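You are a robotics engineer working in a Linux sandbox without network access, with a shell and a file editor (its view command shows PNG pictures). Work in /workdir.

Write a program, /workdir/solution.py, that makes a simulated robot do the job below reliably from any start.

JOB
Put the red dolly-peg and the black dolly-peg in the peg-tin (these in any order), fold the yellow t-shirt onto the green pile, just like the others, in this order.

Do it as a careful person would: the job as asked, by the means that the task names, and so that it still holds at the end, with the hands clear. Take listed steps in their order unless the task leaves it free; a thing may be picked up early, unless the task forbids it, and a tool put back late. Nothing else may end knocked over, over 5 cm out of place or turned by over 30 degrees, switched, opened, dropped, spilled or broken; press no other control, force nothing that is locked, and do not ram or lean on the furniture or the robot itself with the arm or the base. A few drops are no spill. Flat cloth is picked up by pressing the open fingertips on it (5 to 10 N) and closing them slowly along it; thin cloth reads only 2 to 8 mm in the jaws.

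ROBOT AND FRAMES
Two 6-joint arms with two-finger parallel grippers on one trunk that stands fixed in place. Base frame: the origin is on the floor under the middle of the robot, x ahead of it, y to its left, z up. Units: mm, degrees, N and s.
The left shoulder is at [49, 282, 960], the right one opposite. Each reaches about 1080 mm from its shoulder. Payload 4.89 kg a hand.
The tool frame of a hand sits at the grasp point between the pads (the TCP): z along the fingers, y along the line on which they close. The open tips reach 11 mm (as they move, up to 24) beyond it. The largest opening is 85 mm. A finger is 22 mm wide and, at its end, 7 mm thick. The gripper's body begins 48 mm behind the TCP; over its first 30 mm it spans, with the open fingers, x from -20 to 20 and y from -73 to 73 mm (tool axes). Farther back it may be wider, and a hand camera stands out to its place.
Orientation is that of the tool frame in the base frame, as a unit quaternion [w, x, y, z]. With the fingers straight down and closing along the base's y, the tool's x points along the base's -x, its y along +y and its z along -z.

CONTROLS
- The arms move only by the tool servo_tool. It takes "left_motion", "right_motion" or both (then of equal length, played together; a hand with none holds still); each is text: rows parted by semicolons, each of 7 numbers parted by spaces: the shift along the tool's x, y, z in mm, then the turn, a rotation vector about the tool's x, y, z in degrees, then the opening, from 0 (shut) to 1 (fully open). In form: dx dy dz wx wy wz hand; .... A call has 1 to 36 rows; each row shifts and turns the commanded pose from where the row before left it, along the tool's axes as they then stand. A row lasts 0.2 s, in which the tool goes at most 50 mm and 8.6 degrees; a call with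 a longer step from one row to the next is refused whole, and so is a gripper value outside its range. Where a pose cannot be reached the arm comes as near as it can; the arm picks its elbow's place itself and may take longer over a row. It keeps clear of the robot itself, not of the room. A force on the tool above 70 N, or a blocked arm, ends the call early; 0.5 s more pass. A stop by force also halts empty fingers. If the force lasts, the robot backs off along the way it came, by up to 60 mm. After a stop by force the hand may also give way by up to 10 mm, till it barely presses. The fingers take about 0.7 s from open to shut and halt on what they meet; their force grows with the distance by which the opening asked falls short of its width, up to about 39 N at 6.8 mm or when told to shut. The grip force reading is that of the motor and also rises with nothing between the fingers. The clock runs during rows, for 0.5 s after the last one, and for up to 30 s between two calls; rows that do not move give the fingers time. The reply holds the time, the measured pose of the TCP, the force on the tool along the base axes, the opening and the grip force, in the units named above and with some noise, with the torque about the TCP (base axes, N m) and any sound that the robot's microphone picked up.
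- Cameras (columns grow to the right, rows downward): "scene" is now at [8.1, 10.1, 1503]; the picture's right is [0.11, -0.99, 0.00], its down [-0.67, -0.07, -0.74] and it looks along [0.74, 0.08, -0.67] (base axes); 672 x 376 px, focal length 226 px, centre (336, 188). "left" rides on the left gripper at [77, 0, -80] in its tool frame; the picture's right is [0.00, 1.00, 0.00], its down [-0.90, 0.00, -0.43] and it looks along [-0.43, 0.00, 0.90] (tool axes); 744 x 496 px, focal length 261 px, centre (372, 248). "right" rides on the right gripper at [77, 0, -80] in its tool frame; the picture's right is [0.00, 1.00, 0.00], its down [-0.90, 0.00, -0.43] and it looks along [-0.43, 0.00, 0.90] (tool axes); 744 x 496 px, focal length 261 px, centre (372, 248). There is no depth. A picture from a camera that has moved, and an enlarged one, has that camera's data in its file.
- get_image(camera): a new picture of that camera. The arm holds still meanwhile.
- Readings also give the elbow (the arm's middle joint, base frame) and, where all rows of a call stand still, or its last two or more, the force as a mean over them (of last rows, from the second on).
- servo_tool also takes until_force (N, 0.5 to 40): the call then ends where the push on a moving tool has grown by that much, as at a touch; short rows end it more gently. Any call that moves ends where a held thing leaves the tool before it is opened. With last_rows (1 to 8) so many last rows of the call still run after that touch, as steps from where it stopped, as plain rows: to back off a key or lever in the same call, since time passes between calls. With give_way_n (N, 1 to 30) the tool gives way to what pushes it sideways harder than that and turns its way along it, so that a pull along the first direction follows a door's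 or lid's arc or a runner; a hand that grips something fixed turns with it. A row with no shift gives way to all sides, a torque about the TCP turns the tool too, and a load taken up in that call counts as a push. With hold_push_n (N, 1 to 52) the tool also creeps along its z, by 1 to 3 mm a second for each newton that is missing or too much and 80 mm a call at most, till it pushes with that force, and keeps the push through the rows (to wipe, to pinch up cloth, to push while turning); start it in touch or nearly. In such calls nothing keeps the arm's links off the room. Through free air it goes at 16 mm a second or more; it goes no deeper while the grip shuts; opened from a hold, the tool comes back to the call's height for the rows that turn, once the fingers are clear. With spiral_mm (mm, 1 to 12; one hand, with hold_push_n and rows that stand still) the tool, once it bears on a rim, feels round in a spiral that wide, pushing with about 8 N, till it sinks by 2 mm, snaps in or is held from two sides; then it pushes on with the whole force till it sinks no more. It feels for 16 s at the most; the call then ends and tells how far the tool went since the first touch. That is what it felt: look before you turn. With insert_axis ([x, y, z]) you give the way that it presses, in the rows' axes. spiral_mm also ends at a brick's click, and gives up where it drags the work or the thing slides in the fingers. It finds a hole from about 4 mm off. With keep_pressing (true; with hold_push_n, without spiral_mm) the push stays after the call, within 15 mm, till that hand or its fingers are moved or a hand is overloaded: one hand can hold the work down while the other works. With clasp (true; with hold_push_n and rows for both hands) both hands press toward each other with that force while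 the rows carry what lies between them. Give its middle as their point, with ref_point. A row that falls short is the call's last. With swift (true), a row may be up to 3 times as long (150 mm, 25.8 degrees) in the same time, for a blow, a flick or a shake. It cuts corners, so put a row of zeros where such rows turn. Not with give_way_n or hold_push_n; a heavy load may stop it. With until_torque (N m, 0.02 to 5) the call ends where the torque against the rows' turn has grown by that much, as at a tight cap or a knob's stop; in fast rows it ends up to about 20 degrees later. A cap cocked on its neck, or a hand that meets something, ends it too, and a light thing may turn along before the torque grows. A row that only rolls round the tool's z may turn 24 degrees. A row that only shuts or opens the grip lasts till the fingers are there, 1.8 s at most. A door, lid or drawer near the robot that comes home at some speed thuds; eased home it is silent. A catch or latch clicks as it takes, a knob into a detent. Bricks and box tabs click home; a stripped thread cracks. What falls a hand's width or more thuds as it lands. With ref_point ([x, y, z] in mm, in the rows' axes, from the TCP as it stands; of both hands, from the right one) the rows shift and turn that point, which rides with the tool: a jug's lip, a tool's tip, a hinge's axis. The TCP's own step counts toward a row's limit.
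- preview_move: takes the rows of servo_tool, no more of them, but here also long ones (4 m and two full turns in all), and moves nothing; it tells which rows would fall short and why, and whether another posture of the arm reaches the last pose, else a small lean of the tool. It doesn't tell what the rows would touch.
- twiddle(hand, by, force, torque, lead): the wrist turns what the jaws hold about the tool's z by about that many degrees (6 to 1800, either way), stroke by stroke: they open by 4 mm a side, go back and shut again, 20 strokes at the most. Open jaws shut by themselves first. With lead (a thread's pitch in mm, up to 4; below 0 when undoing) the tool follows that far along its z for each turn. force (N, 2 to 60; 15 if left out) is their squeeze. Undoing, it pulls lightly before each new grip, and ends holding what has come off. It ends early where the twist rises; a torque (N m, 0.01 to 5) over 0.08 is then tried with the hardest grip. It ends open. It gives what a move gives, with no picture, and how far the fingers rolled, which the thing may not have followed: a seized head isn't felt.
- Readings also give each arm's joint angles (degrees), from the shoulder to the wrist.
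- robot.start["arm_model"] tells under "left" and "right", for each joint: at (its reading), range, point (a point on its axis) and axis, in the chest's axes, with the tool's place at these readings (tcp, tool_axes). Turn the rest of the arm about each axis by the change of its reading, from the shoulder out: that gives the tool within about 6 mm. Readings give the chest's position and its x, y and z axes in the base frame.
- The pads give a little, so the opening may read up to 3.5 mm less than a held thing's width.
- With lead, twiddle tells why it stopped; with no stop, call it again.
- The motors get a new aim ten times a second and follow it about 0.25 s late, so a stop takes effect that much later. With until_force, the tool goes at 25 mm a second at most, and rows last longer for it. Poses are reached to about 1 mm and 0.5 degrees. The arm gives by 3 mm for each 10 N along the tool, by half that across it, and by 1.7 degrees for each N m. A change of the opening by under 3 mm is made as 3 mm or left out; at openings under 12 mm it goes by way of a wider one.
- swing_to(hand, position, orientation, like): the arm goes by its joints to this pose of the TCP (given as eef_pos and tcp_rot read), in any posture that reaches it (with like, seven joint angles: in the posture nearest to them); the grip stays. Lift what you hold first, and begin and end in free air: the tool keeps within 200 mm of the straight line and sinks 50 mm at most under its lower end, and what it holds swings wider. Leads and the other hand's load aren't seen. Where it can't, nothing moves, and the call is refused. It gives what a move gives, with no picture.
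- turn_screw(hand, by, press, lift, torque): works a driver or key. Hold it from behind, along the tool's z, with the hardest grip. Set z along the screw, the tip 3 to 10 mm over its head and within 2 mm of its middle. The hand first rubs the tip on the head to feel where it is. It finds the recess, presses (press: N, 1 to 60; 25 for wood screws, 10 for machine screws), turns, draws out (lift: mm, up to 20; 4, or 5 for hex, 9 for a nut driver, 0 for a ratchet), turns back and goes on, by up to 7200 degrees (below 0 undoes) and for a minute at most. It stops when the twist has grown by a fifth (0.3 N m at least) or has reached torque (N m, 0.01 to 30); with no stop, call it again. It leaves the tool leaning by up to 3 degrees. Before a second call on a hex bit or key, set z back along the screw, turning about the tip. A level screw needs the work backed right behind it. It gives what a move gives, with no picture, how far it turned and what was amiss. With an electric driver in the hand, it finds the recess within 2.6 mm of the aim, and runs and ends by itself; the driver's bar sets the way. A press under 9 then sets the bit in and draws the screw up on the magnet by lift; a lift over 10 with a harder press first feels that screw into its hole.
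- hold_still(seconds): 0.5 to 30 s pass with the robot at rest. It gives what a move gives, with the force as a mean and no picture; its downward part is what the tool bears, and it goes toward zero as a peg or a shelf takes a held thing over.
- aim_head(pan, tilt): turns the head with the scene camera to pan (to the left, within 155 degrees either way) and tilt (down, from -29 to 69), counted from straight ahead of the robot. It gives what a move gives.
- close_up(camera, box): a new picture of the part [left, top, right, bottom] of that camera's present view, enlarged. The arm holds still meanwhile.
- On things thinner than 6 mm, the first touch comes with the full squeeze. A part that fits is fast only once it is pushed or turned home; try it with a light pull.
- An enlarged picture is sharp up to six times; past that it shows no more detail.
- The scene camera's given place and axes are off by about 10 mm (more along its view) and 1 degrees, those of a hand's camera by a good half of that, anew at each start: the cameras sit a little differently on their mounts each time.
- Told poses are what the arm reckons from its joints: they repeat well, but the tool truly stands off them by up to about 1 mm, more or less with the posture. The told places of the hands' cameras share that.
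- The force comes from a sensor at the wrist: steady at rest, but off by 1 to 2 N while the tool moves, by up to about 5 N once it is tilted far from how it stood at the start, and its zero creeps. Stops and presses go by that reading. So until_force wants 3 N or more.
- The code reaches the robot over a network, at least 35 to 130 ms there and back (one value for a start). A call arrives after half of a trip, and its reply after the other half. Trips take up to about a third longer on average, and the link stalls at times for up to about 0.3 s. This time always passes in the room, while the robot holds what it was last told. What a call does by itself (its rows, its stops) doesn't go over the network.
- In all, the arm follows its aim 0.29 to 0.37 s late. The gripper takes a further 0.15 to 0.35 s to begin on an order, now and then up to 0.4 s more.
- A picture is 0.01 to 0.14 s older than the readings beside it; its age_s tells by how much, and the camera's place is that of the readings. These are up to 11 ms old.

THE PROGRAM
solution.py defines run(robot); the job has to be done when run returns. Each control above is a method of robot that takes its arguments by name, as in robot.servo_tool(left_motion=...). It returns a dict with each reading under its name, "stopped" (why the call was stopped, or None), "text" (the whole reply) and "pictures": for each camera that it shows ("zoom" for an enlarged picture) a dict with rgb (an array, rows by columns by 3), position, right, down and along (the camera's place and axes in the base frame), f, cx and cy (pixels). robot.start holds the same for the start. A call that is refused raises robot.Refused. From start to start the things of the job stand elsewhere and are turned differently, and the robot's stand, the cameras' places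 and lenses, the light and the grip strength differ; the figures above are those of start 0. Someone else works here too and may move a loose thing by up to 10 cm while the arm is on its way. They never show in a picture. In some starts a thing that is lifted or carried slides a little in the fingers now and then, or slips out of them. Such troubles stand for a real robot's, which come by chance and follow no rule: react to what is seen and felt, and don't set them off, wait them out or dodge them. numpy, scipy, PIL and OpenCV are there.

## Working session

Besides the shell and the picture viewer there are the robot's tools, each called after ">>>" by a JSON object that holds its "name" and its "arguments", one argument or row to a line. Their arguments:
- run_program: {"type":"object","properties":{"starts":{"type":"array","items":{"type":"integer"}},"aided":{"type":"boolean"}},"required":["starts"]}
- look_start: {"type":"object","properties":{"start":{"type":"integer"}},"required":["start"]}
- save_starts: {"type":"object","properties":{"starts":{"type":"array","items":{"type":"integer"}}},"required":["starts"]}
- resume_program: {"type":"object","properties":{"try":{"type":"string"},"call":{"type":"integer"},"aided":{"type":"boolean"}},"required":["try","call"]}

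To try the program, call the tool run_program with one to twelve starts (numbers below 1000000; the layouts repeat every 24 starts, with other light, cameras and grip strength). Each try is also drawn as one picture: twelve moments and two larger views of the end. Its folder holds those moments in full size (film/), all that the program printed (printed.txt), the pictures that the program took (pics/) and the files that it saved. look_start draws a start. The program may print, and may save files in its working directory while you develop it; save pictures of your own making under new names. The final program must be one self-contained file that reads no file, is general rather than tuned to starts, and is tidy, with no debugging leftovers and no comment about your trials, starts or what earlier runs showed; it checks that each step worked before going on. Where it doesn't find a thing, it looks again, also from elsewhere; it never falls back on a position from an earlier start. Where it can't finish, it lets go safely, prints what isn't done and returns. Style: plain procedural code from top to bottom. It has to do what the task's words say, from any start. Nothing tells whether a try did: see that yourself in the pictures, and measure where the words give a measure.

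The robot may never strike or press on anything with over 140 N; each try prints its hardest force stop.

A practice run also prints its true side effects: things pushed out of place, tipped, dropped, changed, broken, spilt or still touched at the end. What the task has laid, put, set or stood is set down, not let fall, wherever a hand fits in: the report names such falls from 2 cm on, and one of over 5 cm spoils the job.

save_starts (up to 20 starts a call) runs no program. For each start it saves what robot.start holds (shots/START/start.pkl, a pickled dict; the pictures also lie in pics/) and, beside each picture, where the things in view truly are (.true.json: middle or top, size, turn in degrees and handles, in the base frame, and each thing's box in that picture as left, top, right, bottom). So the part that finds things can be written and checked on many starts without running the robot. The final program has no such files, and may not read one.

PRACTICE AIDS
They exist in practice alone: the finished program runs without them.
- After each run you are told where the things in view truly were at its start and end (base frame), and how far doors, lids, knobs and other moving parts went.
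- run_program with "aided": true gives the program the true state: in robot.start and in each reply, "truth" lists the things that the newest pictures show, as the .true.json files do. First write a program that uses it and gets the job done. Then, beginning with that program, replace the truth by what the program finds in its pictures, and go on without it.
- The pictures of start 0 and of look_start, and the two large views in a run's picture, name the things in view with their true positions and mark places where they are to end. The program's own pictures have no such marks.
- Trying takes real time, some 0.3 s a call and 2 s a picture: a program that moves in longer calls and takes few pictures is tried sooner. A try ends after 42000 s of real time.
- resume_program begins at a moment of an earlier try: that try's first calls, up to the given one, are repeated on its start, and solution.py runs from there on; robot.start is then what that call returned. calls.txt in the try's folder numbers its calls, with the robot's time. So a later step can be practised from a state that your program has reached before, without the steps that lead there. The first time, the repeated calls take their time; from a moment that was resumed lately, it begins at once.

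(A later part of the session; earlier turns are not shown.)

>>> {"name": "run_program", "arguments": {
  "starts": [145,147,152,154,155,159,162,164,166,175,182,187]
}}

```text
start 145: the program ran to its end; ended at 402 s after 207 calls; force stops 0; side effects: none; picture: runs/022_start145/film.png
truly, at the start (base frame, mm): red dolly-peg middle [721.0, 1.0, 748.0], turned 8.0 degrees; peg tin top [1100.0, -368.0, 744.0], turned -96.0 degrees; black dolly-peg middle [698.0, -199.0, 748.0], turned -150.0 degrees; yellow harvest t-shirt middle [828.0, 282.0, 766.0], its own corners (two of the hem, then the upper outer ends) [[847.0, 281.0, 741.0], [797.0, 325.0, 741.0], [765.0, 353.0, 745.0], [913.0, 232.0, 741.0]], the middle of its top edge [792.0, 391.0, 741.0], 24% lying open; folded harvest t-shirt middle [785.0, -456.0, 771.0], turned -75.0 degrees; folded harvest t-shirt middle [784.0, -447.0, 750.0], turned -77.0 degrees
truly, at the end (base frame, mm): red dolly-peg middle [1121.0, -398.0, 752.0], turned 81.0 degrees; peg tin top [1100.0, -368.0, 744.0], turned -96.0 degrees; black dolly-peg middle [1103.0, -383.0, 752.0], turned -100.0 degrees; yellow harvest t-shirt middle [764.0, -453.0, 795.0], its own corners (two of the hem, then the upper outer ends) [[841.0, -416.0, 793.0], [838.0, -436.0, 798.0], [810.0, -494.0, 790.0], [752.0, -407.0, 791.0]], the middle of its top edge [876.0, -429.0, 783.0], 28% lying open

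start 147: the program ran to its end; ended at 428 s after 210 calls; force stops 0; side effects: none; picture: runs/022_start147/film.png
truly, at the start (base frame, mm): red dolly-peg middle [721.0, 126.0, 748.0], turned -114.0 degrees; black dolly-peg middle [830.0, 236.0, 748.0], turned 10.0 degrees; yellow harvest t-shirt middle [795.0, 479.0, 766.0], its own corners (two of the hem, then the upper outer ends) [[812.0, 472.0, 741.0], [778.0, 529.0, 741.0], [756.0, 565.0, 745.0], [861.0, 406.0, 741.0]], the middle of its top edge [793.0, 594.0, 741.0], 24% lying open; folded harvest t-shirt middle [778.0, -295.0, 771.0], turned -95.0 degrees; folded harvest t-shirt middle [776.0, -296.0, 750.0], turned -98.0 degrees
truly, at the end (base frame, mm): red dolly-peg middle [727.0, -113.0, 748.0], turned -160.0 degrees; peg tin top [1072.0, -287.0, 744.0], turned -92.0 degrees; black dolly-peg middle [1086.0, -313.0, 752.0], turned 60.0 degrees; yellow harvest t-shirt middle [733.0, -300.0, 795.0], its own corners (two of the hem, then the upper outer ends) [[818.0, -289.0, 796.0], [813.0, -315.0, 795.0], [746.0, -329.0, 797.0], [752.0, -258.0, 790.0]], the middle of its top edge [846.0, -302.0, 783.0], 28% lying open

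start 152: the program ran to its end; ended at 445 s after 217 calls; force stops 0; side effects: none; picture: runs/022_start152/film.png
truly, at the start (base frame, mm): red dolly-peg middle [761.0, 11.0, 748.0], turned -7.0 degrees; peg tin top [1021.0, -360.0, 744.0], turned -118.0 degrees; black dolly-peg middle [756.0, -79.0, 748.0], turned -66.0 degrees; yellow harvest t-shirt middle [780.0, 279.0, 766.0], its own corners (two of the hem, then the upper outer ends) [[799.0, 274.0, 741.0], [758.0, 327.0, 741.0], [732.0, 360.0, 745.0], [854.0, 213.0, 741.0]], the middle of its top edge [766.0, 393.0, 741.0], 24% lying open; folded harvest t-shirt middle [777.0, -416.0, 771.0], turned -87.0 degrees; folded harvest t-shirt middle [776.0, -412.0, 750.0], turned -90.0 degrees; peg-tin middle [1021.0, -360.0, 760.0], turned -118.0 degrees
truly, at the end (base frame, mm): red dolly-peg middle [1031.0, -372.0, 752.0], turned 40.0 degrees; peg tin top [1021.0, -360.0, 744.0], turned -118.0 degrees; black dolly-peg middle [1028.0, -344.0, 752.0], turned -138.0 degrees; yellow harvest t-shirt middle [754.0, -420.0, 795.0], its own corners (two of the hem, then the upper outer ends) [[844.0, -394.0, 797.0], [840.0, -423.0, 797.0], [754.0, -469.0, 796.0], [781.0, -376.0, 790.0]], the middle of its top edge [866.0, -423.0, 783.0], 28% lying open

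start 154: the program ran to its end; ended at 431 s after 214 calls; force stops 0; side effects: none; picture: runs/022_start154/film.png
truly, at the start (base frame, mm): red dolly-peg middle [708.0, 195.0, 748.0], turned 50.0 degrees; peg tin top [1075.0, -369.0, 744.0], turned -120.0 degrees; black dolly-peg middle [697.0, -20.0, 748.0], turned 132.0 degrees; yellow harvest t-shirt middle [888.0, 307.0, 766.0], its own corners (two of the hem, then the upper outer ends) [[905.0, 300.0, 741.0], [874.0, 359.0, 741.0], [853.0, 396.0, 745.0], [951.0, 231.0, 741.0]], the middle of its top edge [892.0, 422.0, 741.0], 24% lying open; folded harvest t-shirt middle [784.0, -365.0, 771.0], turned -120.0 degrees; folded harvest t-shirt middle [782.0, -357.0, 750.0], turned -122.0 degrees
truly, at the end (base frame, mm): red dolly-peg middle [1072.0, -388.0, 752.0], turned 44.0 degrees; peg tin top [1075.0, -369.0, 744.0], turned -120.0 degrees; black dolly-peg middle [1072.0, -365.0, 752.0], turned 45.0 degrees; yellow harvest t-shirt middle [776.0, -364.0, 796.0], its own corners (two of the hem, then the upper outer ends) [[848.0, -408.0, 801.0], [840.0, -419.0, 800.0], [762.0, -416.0, 790.0], [793.0, -319.0, 791.0]], the middle of its top edge [860.0, -425.0, 784.0], 27% lying open

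start 155: the program ran to its end; ended at 469 s after 231 calls; force stops 0; side effects: none; picture: runs/022_start155/film.png
truly, at the start (base frame, mm): red dolly-peg middle [716.0, 57.0, 748.0], turned 123.0 degrees; peg tin top [1030.0, -445.0, 744.0], turned -123.0 degrees; black dolly-peg middle [650.0, -22.0, 748.0], turned 82.0 degrees; yellow harvest t-shirt middle [851.0, 279.0, 766.0], its own corners (two of the hem, then the upper outer ends) [[866.0, 268.0, 741.0], [849.0, 333.0, 741.0], [838.0, 373.0, 745.0], [893.0, 190.0, 741.0]], the middle of its top edge [882.0, 390.0, 741.0], 24% lying open; folded harvest t-shirt middle [761.0, -395.0, 771.0], turned -88.0 degrees
truly, at the end (base frame, mm): red dolly-peg middle [1032.0, -469.0, 752.0], turned 36.0 degrees; peg tin top [1030.0, -445.0, 744.0], turned -123.0 degrees; black dolly-peg middle [1034.0, -433.0, 752.0], turned -145.0 degrees; yellow harvest t-shirt middle [719.0, -398.0, 795.0], its own corners (two of the hem, then the upper outer ends) [[801.0, -379.0, 792.0], [799.0, -408.0, 791.0], [735.0, -448.0, 791.0], [709.0, -345.0, 797.0]], the middle of its top edge [837.0, -409.0, 783.0], 29% lying open

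start 159: the program ran to its end; ended at 391 s after 200 calls; force stops 0; side effects: none; picture: runs/022_start159/film.png
truly, at the start (base frame, mm): red dolly-peg middle [748.0, -10.0, 748.0], turned 164.0 degrees; peg tin top [1037.0, -271.0, 744.0], turned -92.0 degrees; black dolly-peg middle [759.0, 87.0, 748.0], turned 16.0 degrees; yellow harvest t-shirt middle [759.0, 292.0, 766.0], its own corners (two of the hem, then the upper outer ends) [[776.0, 282.0, 741.0], [752.0, 345.0, 741.0], [737.0, 384.0, 745.0], [812.0, 208.0, 741.0]], the middle of its top edge [779.0, 405.0, 741.0], 24% lying open; folded harvest t-shirt middle [784.0, -418.0, 771.0], turned -108.0 degrees; folded harvest t-shirt middle [782.0, -413.0, 750.0], turned -111.0 degrees; peg-tin middle [1037.0, -271.0, 760.0], turned -92.0 degrees
truly, at the end (base frame, mm): red dolly-peg middle [1057.0, -266.0, 752.0], turned 88.0 degrees; peg tin top [1037.0, -271.0, 744.0], turned -92.0 degrees; black dolly-peg middle [1035.0, -289.0, 752.0], turned 88.0 degrees; yellow harvest t-shirt middle [765.0, -421.0, 796.0], its own corners (two of the hem, then the upper outer ends) [[854.0, -434.0, 803.0], [845.0, -452.0, 800.0], [763.0, -482.0, 792.0], [776.0, -382.0, 791.0]], the middle of its top edge [862.0, -456.0, 783.0], 27% lying open

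start 162: the program ran to its end; ended at 466 s after 233 calls; force stops 0; side effects: none; picture: runs/022_start162/film.png
truly, at the start (base frame, mm): red dolly-peg middle [755.0, -223.0, 748.0], turned -153.0 degrees; peg tin top [1066.0, -349.0, 744.0], turned -73.0 degrees; black dolly-peg middle [713.0, 108.0, 748.0], turned -172.0 degrees; yellow harvest t-shirt middle [835.0, 294.0, 766.0], its own corners (two of the hem, then the upper outer ends) [[854.0, 293.0, 741.0], [806.0, 339.0, 741.0], [775.0, 367.0, 745.0], [919.0, 241.0, 741.0]], the middle of its top edge [804.0, 405.0, 741.0], 24% lying open; folded harvest t-shirt middle [760.0, -511.0, 771.0], turned -88.0 degrees; folded harvest t-shirt middle [759.0, -507.0, 750.0], turned -91.0 degrees
truly, at the end (base frame, mm): red dolly-peg middle [1085.0, -341.0, 752.0], turned -57.0 degrees; peg tin top [1066.0, -349.0, 744.0], turned -73.0 degrees; black dolly-peg middle [1070.0, -355.0, 752.0], turned -55.0 degrees; yellow harvest t-shirt middle [728.0, -505.0, 796.0], its own corners (two of the hem, then the upper outer ends) [[813.0, -489.0, 794.0], [802.0, -513.0, 796.0], [752.0, -557.0, 793.0], [739.0, -466.0, 792.0]], the middle of its top edge [842.0, -508.0, 783.0], 27% lying open; folded harvest t-shirt middle [736.0, -504.0, 771.0], turned -89.0 degrees; folded harvest t-shirt middle [738.0, -504.0, 750.0], turned -91.0 degrees

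start 164: the program ran to its end; ended at 483 s after 239 calls; force stops 0; side effects: none; picture: runs/022_start164/film.png
truly, at the start (base frame, mm): red dolly-peg middle [713.0, 171.0, 748.0], turned 180.0 degrees; black dolly-peg middle [671.0, 297.0, 748.0], turned 160.0 degrees; yellow harvest t-shirt middle [786.0, 458.0, 766.0], its own corners (two of the hem, then the upper outer ends) [[804.0, 458.0, 741.0], [753.0, 500.0, 741.0], [719.0, 526.0, 745.0], [873.0, 412.0, 741.0]], the middle of its top edge [745.0, 566.0, 741.0], 24% lying open; folded harvest t-shirt middle [846.0, -184.0, 771.0], turned -106.0 degrees; folded harvest t-shirt middle [844.0, -181.0, 750.0], turned -109.0 degrees
truly, at the end (base frame, mm): red dolly-peg middle [1078.0, -267.0, 752.0], turned -113.0 degrees; peg tin top [1069.0, -255.0, 744.0], turned -92.0 degrees; black dolly-peg middle [1068.0, -241.0, 752.0], turned -112.0 degrees; yellow harvest t-shirt middle [838.0, -166.0, 796.0], its own corners (two of the hem, then the upper outer ends) [[929.0, -145.0, 794.0], [921.0, -177.0, 799.0], [857.0, -211.0, 790.0], [846.0, -111.0, 790.0]], the middle of its top edge [948.0, -168.0, 783.0], 28% lying open

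start 166: the program ran to its end; ended at 449 s after 219 calls; force stops 0; side effects: none; picture: runs/022_start166/film.png
truly, at the start (base frame, mm): red dolly-peg middle [847.0, 186.0, 748.0], turned 1.0 degrees; black dolly-peg middle [707.0, 216.0, 748.0], turned 19.0 degrees; yellow harvest t-shirt middle [848.0, 424.0, 766.0], its own corners (two of the hem, then the upper outer ends) [[864.0, 414.0, 741.0], [840.0, 476.0, 741.0], [825.0, 516.0, 745.0], [900.0, 340.0, 741.0]], the middle of its top edge [867.0, 537.0, 741.0], 24% lying open; folded harvest t-shirt middle [861.0, -241.0, 771.0], turned -97.0 degrees; folded harvest t-shirt middle [860.0, -244.0, 750.0], turned -100.0 degrees
truly, at the end (base frame, mm): red dolly-peg middle [1091.0, -213.0, 752.0], turned 70.0 degrees; peg tin top [1074.0, -191.0, 744.0], turned -95.0 degrees; black dolly-peg middle [1077.0, -194.0, 752.0], turned 66.0 degrees; yellow harvest t-shirt middle [845.0, -241.0, 795.0], its own corners (two of the hem, then the upper outer ends) [[921.0, -245.0, 796.0], [909.0, -262.0, 793.0], [871.0, -281.0, 791.0], [865.0, -192.0, 790.0]], the middle of its top edge [962.0, -265.0, 783.0], 27% lying open

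start 175: the program ran to its end; ended at 414 s after 206 calls; force stops 0; side effects: none; picture: runs/022_start175/film.png
truly, at the start (base frame, mm): red dolly-peg middle [670.0, -2.0, 748.0], turned 93.0 degrees; peg tin top [1079.0, -347.0, 744.0], turned -82.0 degrees; black dolly-peg middle [789.0, 127.0, 748.0], turned -64.0 degrees; yellow harvest t-shirt middle [862.0, 300.0, 766.0], its own corners (two of the hem, then the upper outer ends) [[880.0, 294.0, 741.0], [844.0, 350.0, 741.0], [821.0, 385.0, 745.0], [930.0, 229.0, 741.0]], the middle of its top edge [858.0, 415.0, 741.0], 24% lying open
truly, at the end (base frame, mm): red dolly-peg middle [1090.0, -328.0, 752.0], turned 129.0 degrees; peg tin top [1079.0, -347.0, 744.0], turned -82.0 degrees; black dolly-peg middle [1087.0, -350.0, 752.0], turned 130.0 degrees; yellow harvest t-shirt middle [823.0, -314.0, 796.0], its own corners (two of the hem, then the upper outer ends) [[914.0, -313.0, 799.0], [900.0, -338.0, 795.0], [837.0, -374.0, 791.0], [824.0, -286.0, 791.0]], the middle of its top edge [930.0, -326.0, 784.0], 27% lying open

start 182: the program ran to its end; ended at 433 s after 222 calls; force stops 0; side effects: none; picture: runs/022_start182/film.png
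truly, at the start (base frame, mm): red dolly-peg middle [680.0, -19.0, 748.0], turned 44.0 degrees; peg tin top [1071.0, -335.0, 744.0], turned -117.0 degrees; black dolly-peg middle [874.0, 99.0, 748.0], turned 173.0 degrees; yellow harvest t-shirt middle [846.0, 325.0, 766.0], its own corners (two of the hem, then the upper outer ends) [[865.0, 322.0, 741.0], [818.0, 370.0, 741.0], [789.0, 400.0, 745.0], [927.0, 269.0, 741.0]], the middle of its top edge [819.0, 436.0, 741.0], 24% lying open; folded harvest t-shirt middle [810.0, -376.0, 771.0], turned -81.0 degrees; folded harvest t-shirt middle [810.0, -367.0, 750.0], turned -84.0 degrees
truly, at the end (base frame, mm): red dolly-peg middle [1093.0, -353.0, 752.0], turned -125.0 degrees; peg tin top [1071.0, -335.0, 744.0], turned -117.0 degrees; black dolly-peg middle [1066.0, -346.0, 752.0], turned -128.0 degrees; yellow harvest t-shirt middle [771.0, -379.0, 796.0], its own corners (two of the hem, then the upper outer ends) [[840.0, -353.0, 791.0], [843.0, -376.0, 798.0], [796.0, -402.0, 792.0], [790.0, -356.0, 792.0]], the middle of its top edge [889.0, -368.0, 783.0], 28% lying open

start 187: the program ran to its end; ended at 473 s after 225 calls; force stops 0; side effects: none; picture: runs/022_start187/film.png
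truly, at the start (base frame, mm): red dolly-peg middle [722.0, 255.0, 748.0], turned -25.0 degrees; peg tin top [1030.0, -147.0, 744.0], turned -74.0 degrees; black dolly-peg middle [681.0, 389.0, 748.0], turned 162.0 degrees; yellow harvest t-shirt middle [817.0, 544.0, 766.0], its own corners (two of the hem, then the upper outer ends) [[835.0, 537.0, 741.0], [801.0, 595.0, 741.0], [780.0, 631.0, 745.0], [883.0, 470.0, 741.0]], the middle of its top edge [818.0, 659.0, 741.0], 24% lying open
truly, at the end (base frame, mm): red dolly-peg middle [1036.0, -144.0, 752.0], turned 82.0 degrees; peg tin top [1030.0, -147.0, 744.0], turned -74.0 degrees; black dolly-peg middle [1022.0, -127.0, 752.0], turned 82.0 degrees; yellow harvest t-shirt middle [729.0, -207.0, 795.0], its own corners (two of the hem, then the upper outer ends) [[797.0, -181.0, 798.0], [800.0, -202.0, 791.0], [759.0, -216.0, 790.0], [755.0, -169.0, 800.0]], the middle of its top edge [845.0, -198.0, 783.0], 30% lying open
```

```bash
cd /workdir && md5sum solution.py && for r in runs/022_*; do echo "$r: $(cat $r/printed.txt 2>/dev/null | head -5)"; done; ls runs/022_start147/pics/*.png | sed 's/.*\///' | head -50 | tr '\n' ' '; cat src/c_pegs.py
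```

```text
53c7c60dcf290bb4a15b1e33870099a0  solution.py
runs/022_start145: 
runs/022_start147: 
runs/022_start152: 
runs/022_start154: 
runs/022_start155: 
runs/022_start159: 
runs/022_start162: 
runs/022_start164: 
runs/022_start166: 
runs/022_start175: 
runs/022_start182: 
runs/022_start187: 
000_left.png 000_right.png 000_scene.png 003_scene.png 004_zoom.png 007_left.png 008_right.png 012_left.png 013_right.png 016_left.png 017_right.png 021_left.png 022_right.png 025_zoom.png 026_zoom.png 027_zoom.png 030_right.png 038_right.png 046_right.png 047_zoom.png 049_zoom.png 050_zoom.png 053_right.png 062_right.png 070_right.png 071_zoom.png 075_left.png 076_right.png 081_left.png 082_right.png 085_zoom.png 087_left.png 088_right.png 095_zoom.png 097_left.png 098_right.png 106_zoom.png 110_left.png 111_right.png 117_zoom.png 121_left.png 122_right.png 131_zoom.png 135_left.png 136_right.png 143_left.png 144_right.png 151_left.png 152_right.png 160_left.png 
# ---------------------------------------------------------------- the room

PEG_COLOURS = ("red", "black")
PEG_LENGTH, PEG_WIDTH = 100.0, 16.0
BOX_SIZES = {"blue": (165.0, 96.0, 40.0), "green": (202.0, 170.0, 40.0)}
SHADED_FOOT = {"blue": 5.5, "green": 0.0}


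def table_view():
    """An enlarged scene picture of the table."""
    near, right, left = S.get("edges", (560.0, -800.0, 800.0))
    return take("scene", [above((x, y), 0.0) for x in (near - 20, 1250.0) for y in (right + 100, left)])


def table_ends(picture):
    """The table's right and left ends."""
    cells = grid((640, -1300), (1150, 1300), 5.0)
    top = np.any([colours(picture)[colour] for colour in ("bare", "green", "yellow")], 0)
    ys = cells[0, :, 1][blobs(from_above(picture, top, cells, S["table"]).mean(0) > 0.3)[0]]
    return ys[0], ys[-1]


def table_front(pictures, middle):
    """The table's near edge, where pictures from above turn from floor to table."""
    cells = grid((450, middle - 300), (720, middle + 300), 2.0)
    light = np.median(np.hstack([from_above(p, colours(p)["light"], cells, S["table"]) for p in pictures]), axis=1)
    return cells[np.argmax(light[4:] - light[:-4]) + 2, 0, 0]


def on_table(picture):
    """The pixels that show the table or what stands on it."""
    near, right, left = S["edges"]
    pixels = np.stack(np.meshgrid(*map(np.arange, picture["rgb"].shape[1::-1])), -1)
    spots = on_level(picture, pixels, S["table"])
    return ((spots > (near - 5, right)) & (spots < (1350.0, left))).all(-1) & (rays(picture, pixels)[1][..., 2] < -0.2)


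def box_outline(box, level):
    """Points round a box (x, y, heading, length, width, height) with rounded corners, at a height over the table."""
    ahead = direction(box[2])
    arc = np.stack([direction(a) for a in np.arange(7.5, 360, 15)])
    local = np.sign(arc) * (np.array(box[3:5]) / 2 - 12.0) + 12.0 * arc
    return np.c_[box[:2] + local @ np.stack([ahead, leftward(ahead)]), np.full(len(arc), S["table"] + level)]


def find_box(picture, colour):
    """The tin (blue) or the pile (green) as (x, y, heading, length, width, height), or None."""
    masks = colours(picture)
    parts = blobs(morph(masks[colour] & on_table(picture), cv2.MORPH_CLOSE, 2), 60)
    if not parts:
        return None
    pixels = np.argwhere(parts[0])[:, ::-1]
    sizes = np.array(BOX_SIZES[colour])
    middle, _, _, angle = rectangle(on_level(picture, pixels, S["table"] + sizes[2] / 2))
    probes = np.stack([direction(a) for a in np.arange(0, 360, 7.5)], 1)
    extent = (pixels @ probes).max(0) + 0.5
    pixel_size = np.linalg.norm(above(middle, 0.0) - picture["position"]) / picture["f"]

    def misfit(box):
        outline = project(picture, np.concatenate([box_outline(box, SHADED_FOOT[colour]), box_outline(box, box[5])]))
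        return np.concatenate([((outline @ probes).max(0) - extent) * pixel_size, (box[3:] - sizes) * (3, 3, 5)])

    fits = [least_squares(misfit, [*middle, angle + turn, *sizes], loss="soft_l1", f_scale=2.0) for turn in (0, 45, 90)]
    best = min(fits, key=lambda fit: fit.cost)
    return best.x if np.abs(best.fun).mean() < 4.0 else None


def find_pile(picture):
    """The pile as a box whose heading points to the collars."""
    box = find_box(picture, "green")
    if box is None:
        return None
    cells = grid(box[:2] - 110, box[:2] + 110, 2.0)
    printed = from_above(picture, colours(picture)["purple"], cells, S["table"] + box[5]) > 0.5
    to_collar = box[:2] - cells[printed].mean(0) if printed.sum() > 30 else np.array([1.0, 0.0])
    box[2] = wrap(box[2] + (0 if direction(box[2]) @ to_collar > 0 else 180))
    return box


def in_box(box, points, margin=0.0):
    ahead = direction(box[2])
    local = (np.asarray(points)[..., :2] - box[:2]) @ np.stack([ahead, leftward(ahead)], 1)
    return (np.abs(local) < box[3:5] / 2 + margin).all(-1)


def bar_scores(image, step, angle):
    """How much more of an image's value lies on a peg-sized bar than round it, for every place of the bar."""
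    offsets = grid((-66, -66), (66 + step, 66 + step), step)
    along, across = np.abs(offsets @ direction(angle)), np.abs(offsets @ leftward(direction(angle)))
    bar = np.clip(PEG_LENGTH / 2 + 1 - along, 0, 2) * np.clip(PEG_WIDTH / 2 + 1 - across, 0, 2)
    border = ((along < 45) & (across > 13) & (across < 20)) | ((along > 55) & (along < 63) & (across < 8))
    return cv2.filter2D(image, -1, (bar / bar.sum() - border / border.sum()).astype(np.float32))


def best_bar(picture, image, low, high, z, allowed):
    """The score, the middle and the heading of the likeliest peg at a level, with places weighted by how far they are allowed."""
    angles = np.arange(0.0, 180.0, 7.5)
    for step in (2.0, 1.0):
        cells = grid(low, high, step)
        seen = from_above(picture, image, cells, z)
        scores = np.stack([bar_scores(seen, step, angle) for angle in angles]) * allowed(cells)
        k, i, j = np.unravel_index(scores.argmax(), scores.shape)
        low, high, angle = cells[i, j] - 75, cells[i, j] + 75, angles[k]
        angles = angle + np.arange(-6.0, 6.1, 1.5)
    return scores[k, i, j], np.array([*cells[i, j], z]), angle


def peg_likeness(picture, colour):
    masks = colours(picture)
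    if colour == "red":
        return masks["red"].astype(np.float32)
    table = np.percentile(np.append(masks["light"][masks["bare"]], 1.0), 70)
    return np.clip((0.55 - masks["light"] / max(table, 1.0)) / 0.25, 0, 1) * masks["black"]


def find_peg(picture, colour, near=None):
    """A peg on the table or on the pile as (middle, heading), or None; a place near an earlier one counts for more."""
    front, right, left = S["edges"]
    pile, z = S["pile"], S["table"] + PEG_WIDTH / 2
    low, high = np.array([front - 60, right]), np.array([1300.0, left])
    if near is not None:
        low, high = np.maximum(low, near[:2] - 190), np.minimum(high, near[:2] + 190)
    likeness = peg_likeness(picture, colour)

    def free(cells):
        return ((cells[..., 0] > front + 8) & (cells[..., 1] > right + 20) & (cells[..., 1] < left - 20)
                & ~in_box(S["tin"], cells, 15.0) & ~in_box(pile, cells, 14.0))

    def weight(cells, level):
        off_middle = (project(picture, np.insert(cells, 2, level, -1)) - (picture["cx"], picture["cy"])) / picture["f"]
        on_fingers = (picture["camera"] != "scene") & (off_middle[..., 1] > 0.1) & (np.abs(off_middle[..., 0]) > 0.2)
        return ~on_fingers * (1.0 if near is None else np.where(np.linalg.norm(cells - near[:2], axis=-1) < 45, 1.0, 0.6))

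    score, middle, angle = max(
        best_bar(picture, likeness, low, high, z, lambda cells: free(cells) * weight(cells, z)),
        best_bar(picture, likeness, pile[:2] - 190, pile[:2] + 190, z + pile[5],
                 lambda cells: in_box(pile, cells, -5.0) * weight(cells, z + pile[5])),
        key=lambda bar: bar[0])
    say('peg', colour, picture["camera"], round(100 * score), middle, angle)
    return (middle, angle) if score > 0.38 else None


def survey():
    """Calibrate the cameras, and find the table, the pile and the tin; tell that they were found."""
    robot = S["robot"]
    note(robot.aim_head(pan=4.0, tilt=37.0))
    move({hand: parked(hand) for hand in HANDS}, speed=450.0)
    whole = take("scene")
    pictures = [table_view()]
    S["white"]["scene"] = table_colour(pictures[0])
    middle = 0.5 * np.mean(table_ends(whole))
    for x, apart, height, yaw, pitch in ((680, 220, 340, 0, -8), (660, 200, 260, 45, 0), (720, 200, 260, -45, -5),
                                         (660, 170, 170, 0, 10)):
        move({hand: (above((x, middle + apart * SIDE[hand]), height), tool(-SIDE[hand] * yaw, pitch), FULL_OPENING)
              for hand in HANDS}, speed=400.0)
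        note(robot.hold_still(seconds=0.5))
        pictures += [take(hand) for hand in HANDS]
    if calibrate(pictures) < 0.5:
        print("The cameras' calibration is poor.")
    S["edges"] = (table_front(pictures[1:3], middle), *table_ends(whole))
    withdraw(HANDS)
    for attempt in range(3):
        picture = table_view() if attempt == 0 else hand_view("right", (700.0 + 120 * attempt, S["edges"][1] + 330), 380.0)
        for name, box in (("pile", find_pile(picture)), ("tin", find_box(picture, "blue"))):
            if box is not None and name not in S:
                S[name] = box
        if "pile" in S and "tin" in S:
            return True
    raise GiveUp("the pile or the tin was not found")


def hand_view(hand, spot, height, yaw=0.0):
    """A hand camera's picture of a spot on the table, from about that height."""
    position = above(spot, height)
    for _ in range(40):
        rotation = leant_tool(hand, position, yaw)
        if np.degrees(np.arccos(-rotation[2, 2])) < 16 and reach_left(hand, position, rotation) > 0:
            break
        position[:2] -= 15.0 * direction(outward(hand, position))
    move({hand: (position, rotation, FULL_OPENING)}, speed=400.0)
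    return take(hand)


# ---------------------------------------------------------------- pegs

def hand_shape(opening):
    """Points on the outside of a gripper, in its tool frame."""
    half = opening / 2
    sections = np.array([(tip_reach(opening), 11, half + 7), (-12, 11, half + 14), (-27, 14, half + 32), (-48, 20, 58),
                         (-66, 20, 69), (-90, 38, 69)])
    levels = np.arange(sections[0, 0], -91, -9.0)
    thick, wide = (np.interp(-levels, -sections[:, 0], sections[:, k]) for k in (1, 2))
    points = [(a * min(t, 20 if abs(b) == 1 else 40), b * w, z) for z, t, w in zip(levels, thick, wide)
              for a in (-1, 1) for b in (-1, -0.5, 0.5, 1)]
    points += [(x, y, z) for x in (62, 95) for y in (-16, 16) for z in (-68, -110)]
    points += [(-68, y, z) for y in (-22, 22) for z in (-92, -135)]
    return np.array(points, float)


def box_distance(box, points):
    """How far points lie outside a box's outline; below zero inside it."""
    ahead = direction(box[2])
    local = np.abs((points[..., :2] - box[:2]) @ np.stack([ahead, leftward(ahead)], 1)) - (box[3:5] / 2 - 12.0)
    return np.linalg.norm(np.maximum(local, 0), axis=-1) + np.minimum(local.max(-1), 0) - 12.0


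def tin_clearance(points):
    """The least gap that each set of points keeps to the tin's floor and wall and to the pile."""
    tin, pile = S["tin"], S["pile"]
    height, inside = points[..., 2] - S["table"], -box_distance(tin, points) - 3.0
    wall = np.where(inside > 0, np.hypot(inside, np.maximum(height - tin[5], 0)), np.maximum(height - tin[5], inside))
    shirts = np.hypot(np.maximum(box_distance(pile, points), 0), np.maximum(height - pile[5], 0))
    return np.minimum(np.minimum(wall, shirts), 3 * (height - 4.0)).min(-1)


def peg_grip(middle, yaw, pitch, offset):
    """The tool pose that holds a lying peg at an offset along it, with the tips just clear of what it lies on."""
    rotation = spin(UP, yaw) @ spin([0, 1, 0], -pitch) @ tool(0.0)
    angle = np.radians(np.abs(pitch))
    depth = tip_reach(PEG_WIDTH) - (6.5 - 11.0 * np.sin(angle)) / np.cos(angle)
    along = spin(UP, yaw)[..., 0] * np.asarray(offset)[..., None]
    return middle + along - rotation[..., 2] * np.asarray(depth)[..., None], rotation


def plan_placing(lying, peg=None, grip=None):
    """The grip (pitch, offset) and the tool pose that lay a peg low and clear in the tin, beside one lying there."""
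    tin = S["tin"]
    random = np.random.default_rng(0)
    across = leftward(direction(tin[2]))
    across *= np.sign(across @ direction(outward("right", tin)))
    low = np.array([-25.0, -25.0, -35.0, -50.0, 1.0, -25.0, -22.0])
    high = np.array([25.0, 25.0, 35.0, 50.0, 32.0, 25.0, 22.0])
    if grip is not None:
        low[5:] = high[5:] = grip
    shape = hand_shape(PEG_WIDTH + 12)
    best = None
    for flip in (0.0, 180.0):
        samples = random.uniform(low, high, (2500, 7))
        for spread in (0.12, 0.06, 0.03, 0.0):
            lengthwise, sideways, turn, roll, gap, pitch, offset = samples.T
            yaw = tin[2] + flip + turn
            axis = spin(UP, yaw)[..., 0]
            middle = np.c_[tin[:2] + np.outer(lengthwise, direction(tin[2])) + np.outer(sideways, across),
                           S["table"] + 4.0 + PEG_WIDTH / 2 + gap]
            position, rotation = peg_grip(middle, yaw, pitch, offset)
            rolled = Rotation.from_rotvec(axis * roll[:, None], degrees=True).as_matrix()
            position, rotation = middle + (rolled @ (position - middle)[..., None])[..., 0], rolled @ rotation
            stretch = np.minimum(reach_left("right", position, rotation), reach_left("right", position + 45 * UP, rotation))
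            if peg is not None:
                picks = [reach_left("right", *peg_grip(peg[0], peg[1] + turned + 0 * yaw, pitch, offset)) for turned in (0, 180)]
                stretch = np.minimum(stretch, np.maximum(*picks) - 12.0)
            ends = middle[:, None] + axis[:, None] * np.array([-1.0, 1.0])[:, None] * (PEG_LENGTH / 2 - 4)
            room = np.minimum(-box_distance(tin, ends).max(-1) - 13.0,
                              tin_clearance(position[:, None] + shape @ rotation.transpose(0, 2, 1)))
            if lying is None:
                crowding = 0.1 * np.abs(sideways - 20.0)
            else:
                off_line = (ends[..., :2] - lying[0][:2]) @ leftward(direction(lying[1]))
                crowding = 0.2 * np.clip(22.0 - (off_line * np.sign(off_line.sum(-1))[:, None]).min(-1), 0, 25)
            merit = (np.minimum(room, 7.0) + 3.0 * np.minimum(room - 3.5, 0) + 2.0 * np.minimum(stretch - 5.0, 0) - crowding
                     - 0.25 * gap - 0.6 * np.maximum(gap - 15.0, 0) - 0.05 * (np.abs(pitch) + np.abs(offset)) - 0.03 * np.abs(roll))
            order = np.argsort(-merit)[:25]
            k = order[0]
            if stretch[k] > 2 and room[k] > 2 and (best is None or merit[k] > best[0]):
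                best = merit[k], (pitch[k], offset[k]), position[k], rotation[k]
            samples = np.clip(np.repeat(samples[order], 40, 0) + random.normal(size=(1000, 7)) * spread * (high - low), low, high)
    return best and best[1:]


def look_for_peg(colour):
    """Find a peg with the scene camera, else with the hands' cameras."""
    peg = find_peg(table_view(), colour)
    for hand in HANDS:
        if peg is None:
            peg = find_peg(hand_view(hand, (760.0, np.mean(S["edges"][1:]) + 220 * SIDE[hand]), 330.0), colour)
            withdraw([hand])
    return peg


def pick_peg(hand, colour, peg, grip):
    """Take a peg up from where a close look shows it; tell whether it is held."""
    for looks in range(4):
        poses = [peg_grip(peg[0], peg[1] + turned, *grip) for turned in (0.0, 180.0)]
        position, rotation = max(poses, key=lambda pose: min(reach_left(hand, *pose), 15) - 0.01 * abs(posture(hand, *pose)[1])
                                 - 5 * looks * np.abs(pose[1] - S["aim"][hand][1]).sum())
        if reach_left(hand, position, rotation) < 3:
            return False
        hover = position + 75.0 * UP
        if looks and np.linalg.norm(hover - place(hand)) < 14.0:
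            break
        move({hand: [(hover + 50 * UP * (place(hand)[2] > hover[2] + 60), rotation, 60.0), (hover, None, None)]}, speed=350.0)
        peg = find_peg(take(hand), colour, peg[0])
        if peg is None:
            return False
    else:
        return False
    move({hand: [(position + 45 * UP, rotation, 31.0), (position + 14 * UP, None, None)]}, speed=100.0)
    move({hand: (position, None, None)}, speed=25.0, until_force=6.0)
    set_opening({hand: 0.0})
    move({hand: (above(position, 95.0 + position[2] - S["table"] - 26), None, None)}, speed=120.0)
    return holds_peg(hand)


def holds_peg(hand):
    return 8.0 < grip_width(hand) < 22.0


def relay_peg(hand, colour, peg):
    """Bring a peg to where the right hand can take it in any grip."""
    other = find_peg(table_view(), "black" if colour == "red" else "red")
    spots = [np.array([x, S["pile"][1] + y]) for y in (270.0, 340.0) for x in (720.0, 790.0, 670.0)]
    spots = [spot for spot in spots if other is None or np.linalg.norm(spot - other[0][:2]) > 110] or spots
    spot = min(spots, key=lambda spot: abs(spot[1]))
    spot = above((spot[0], max(spot[1], -120.0) if hand == "left" else spot[1]), PEG_WIDTH / 2)
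    for pitch in (0.0, 15.0, 30.0):
        if max(reach_left(hand, *peg_grip(peg[0], peg[1] + turned, pitch, 0.0)) for turned in (0, 180)) > 15:
            break
    if pick_peg(hand, colour, peg, (pitch, 0.0)):
        position, rotation = peg_grip(spot, outward(hand, spot) / 2, pitch, 0.0)
        move({hand: [(position + 85 * UP, rotation, None), (position + 12 * UP, None, None)]}, speed=160.0)
        move({hand: (position, None, None)}, speed=25.0, until_force=4.0)
    set_opening({hand: 34.0})
    withdraw([hand])


def lay_peg_in_tin(lying, grip):
    """Carry the held peg to the tin, as it now stands, and let go of it on the tin's floor; tell whether that was done."""
    for attempt in range(3):
        plan = plan_placing(lying, grip=grip)
        if plan is None:
            raise GiveUp("the tin is out of reach")
        position, rotation = plan[1:]
        back = np.array([*direction(outward("right", position)), 0.0])
        if attempt == 0:
            move({"right": (np.array([*(position - 230 * back)[:2], S["table"] + 130]), rotation, None)}, speed=200.0)
        if not holds_peg("right"):
            return False
        seen = find_box(take("right"), "blue")
        if seen is None or np.linalg.norm(seen[:2] - S["tin"][:2]) < 12:
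            break
        S["tin"] = seen
    move({"right": [(position + 80 * UP - 25 * back, rotation, None), (position + 45 * UP, None, None)]}, speed=160.0)
    if not holds_peg("right"):
        return False
    move({"right": (position, None, None)}, speed=25.0, until_force=4.0)
    set_opening({"right": PEG_WIDTH + 12})
    move({"right": [(place("right") + 45 * UP, None, None), (position + 110 * UP - 60 * back, None, None)]}, speed=100.0)
    return True


def peg_in_tin(colour):
    """Look into the tin from close by; return the peg as (middle, heading) if it lies there."""
    tin = S["tin"]
    spot = above(tin[:2] - 150 * direction(outward("right", tin)), 230.0)
    move({"right": (spot, leant_tool("right", spot, outward("right", spot)), FULL_OPENING)}, speed=350.0)
    picture = take("right", np.concatenate([box_outline(tin, -20.0), box_outline(tin, 70.0)]))
    likeness = colours(picture)["red" if colour == "red" else "soot"]
    score, middle, angle = best_bar(picture, likeness, tin[:2] - 150, tin[:2] + 150, S["table"] + 14.0,
                                    lambda cells: in_box(tin, cells))
    return (middle, angle) if score > 0.5 else None


def put_pegs_in_tin(done):
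    """Put both pegs in the tin, and list the colours of those that are there."""
    waiting, lying = list(PEG_COLOURS), None
    for _ in range(10):
        if not waiting:
            break
        colour = waiting[0]
        seen = find_box(table_view(), "blue")
        S["tin"] = S["tin"] if seen is None else seen
        peg = look_for_peg(colour)
        released = False
        if peg is not None:
            plan = plan_placing(lying, peg=peg)
            if plan is None:
                relay_peg("left" if peg[0][1] > 0 else "right", colour, peg)
                continue
            released = pick_peg("right", colour, peg, plan[0]) and lay_peg_in_tin(lying, plan[0])
        seen = peg_in_tin(colour) if released or peg is None else None
        withdraw(["right"])
        if seen is not None or (released and find_peg(table_view(), colour) is None):
            done.append(waiting.pop(0))
            lying = seen
        else:
            waiting.reverse()
```

```bash
cd /workdir && timeout 560 python3 dev/u1.py 22; cat mont.py
```

```text
022_start145 (np.float64(588.0), np.float64(-805.0), np.float64(600.0)) [ 775. -455.   13.  202.  168.   39.]
022_start147 (np.float64(590.0), np.float64(-610.0), np.float64(800.0)) [ 767. -292.   -6.  200.  170.   40.]
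022_start152 (np.float64(590.0), np.float64(-800.0), np.float64(600.0)) [ 770. -414.    2.  201.  169.   39.]
022_start154 (np.float64(592.0), np.float64(-705.0), np.float64(705.0)) [ 779. -359.  -32.  199.  170.   40.]
022_start155 (np.float64(590.0), np.float64(-805.0), np.float64(600.0)) [ 751. -393.    1.  201.  170.   40.]
022_start159 (np.float64(590.0), np.float64(-705.0), np.float64(700.0)) [ 778. -416.  -19.  199.  172.   40.]
022_start162 (np.float64(590.0), np.float64(-805.0), np.float64(600.0)) [ 751. -509.    1.  201.  169.   39.]
022_start164 (np.float64(590.0), np.float64(-605.0), np.float64(805.0)) [ 840. -180.  -19.  198.  170.   40.]
022_start166 (np.float64(638.0), np.float64(-655.0), np.float64(750.0)) [ 853. -237.   -7.  197.  170.   40.]
022_start175 (np.float64(590.0), np.float64(-700.0), np.float64(700.0)) [ 838. -325.  -12.  197.  171.   40.]
022_start182 (np.float64(638.0), np.float64(-755.0), np.float64(650.0)) [ 801. -375.    8.  201.  169.   39.]
022_start187 (np.float64(590.0), np.float64(-500.0), np.float64(900.0)) [ 752. -193.    8.  199.  170.   40.]
import sys,cv2,numpy as np
def mont(files,out,cols,scale=1.0,labels=True):
    ims=[cv2.imread(f) if isinstance(f,str) else f for f in files]
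    ims=[cv2.resize(i,None,fx=scale,fy=scale,interpolation=cv2.INTER_AREA if scale<1 else cv2.INTER_CUBIC) for i in ims]
    h=max(i.shape[0] for i in ims);w=max(i.shape[1] for i in ims)
    rows=(len(ims)+cols-1)//cols
    M=np.zeros((rows*h,cols*w,3),np.uint8)
    for k,i in enumerate(ims):
        r,c=divmod(k,cols);M[r*h:r*h+i.shape[0],c*w:c*w+i.shape[1]]=i
        if labels and isinstance(files[k],str): cv2.putText(M,files[k][-34:],(c*w+3,r*h+12),0,0.4,(255,255,255),1)
    cv2.imwrite(out,M)
if __name__=='__main__':
    mont(sys.argv[4:],sys.argv[1],int(sys.argv[2]),float(sys.argv[3]))
```

```bash
cd /workdir && P=runs/022_start147/pics; python3 mont.py v/a.png 4 0.6 $P/026_zoom.png $P/027_zoom.png $P/030_right.png $P/038_right.png $P/046_right.png $P/047_zoom.png $P/049_zoom.png $P/050_zoom.png $P/053_right.png $P/062_right.png $P/070_right.png $P/071_zoom.png $P/075_left.png $P/076_right.png $P/081_right.png $P/082_right.png 2>/dev/null || python3 mont.py v/a.png 4 0.6 $P/026_zoom.png $P/027_zoom.png $P/030_right.png $P/038_right.png $P/046_right.png $P/047_zoom.png $P/049_zoom.png $P/050_zoom.png $P/053_right.png $P/062_right.png $P/070_right.png $P/071_zoom.png $P/075_left.png $P/076_right.png $P/081_left.png $P/082_right.png; sed -n 22,75p runs/022_start147/calls.txt | tr '\n' ';'
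```

```text
22 26.3 s close_up;23 26.6 s close_up;24 26.9 s close_up;25 31.6 s servo_tool;26 31.7 s get_image;27 33.6 s servo_tool;28 35.2 s servo_tool;29 36.8 s servo_tool;30 38.3 s servo_tool;31 41.9 s servo_tool;32 42.0 s get_image;33 44.7 s servo_tool;34 47.5 s servo_tool;35 48.9 s servo_tool;36 51.2 s servo_tool;37 53.8 s servo_tool;38 53.9 s get_image;39 54.1 s close_up;40 56.3 s servo_tool;41 56.5 s close_up;42 56.7 s close_up;43 61.3 s servo_tool;44 61.4 s get_image;45 63.4 s servo_tool;46 65.0 s servo_tool;47 66.3 s servo_tool;48 67.9 s servo_tool;49 76.1 s servo_tool;50 77.4 s servo_tool;51 77.6 s get_image;52 80.3 s servo_tool;53 83.0 s servo_tool;54 84.4 s servo_tool;55 86.8 s servo_tool;56 89.3 s servo_tool;57 89.5 s get_image;58 89.6 s close_up;59 92.0 s servo_tool;60 95.1 s servo_tool;61 95.2 s get_image;62 95.4 s get_image;63 98.8 s servo_tool;64 102.9 s servo_tool;65 106.1 s servo_tool;66 106.2 s get_image;67 106.4 s get_image;68 109.9 s servo_tool;69 110.0 s close_up;70 113.2 s servo_tool;71 113.3 s get_image;72 113.5 s get_image;73 117.2 s servo_tool;74 121.8 s servo_tool;75 131.4 s servo_tool;
```

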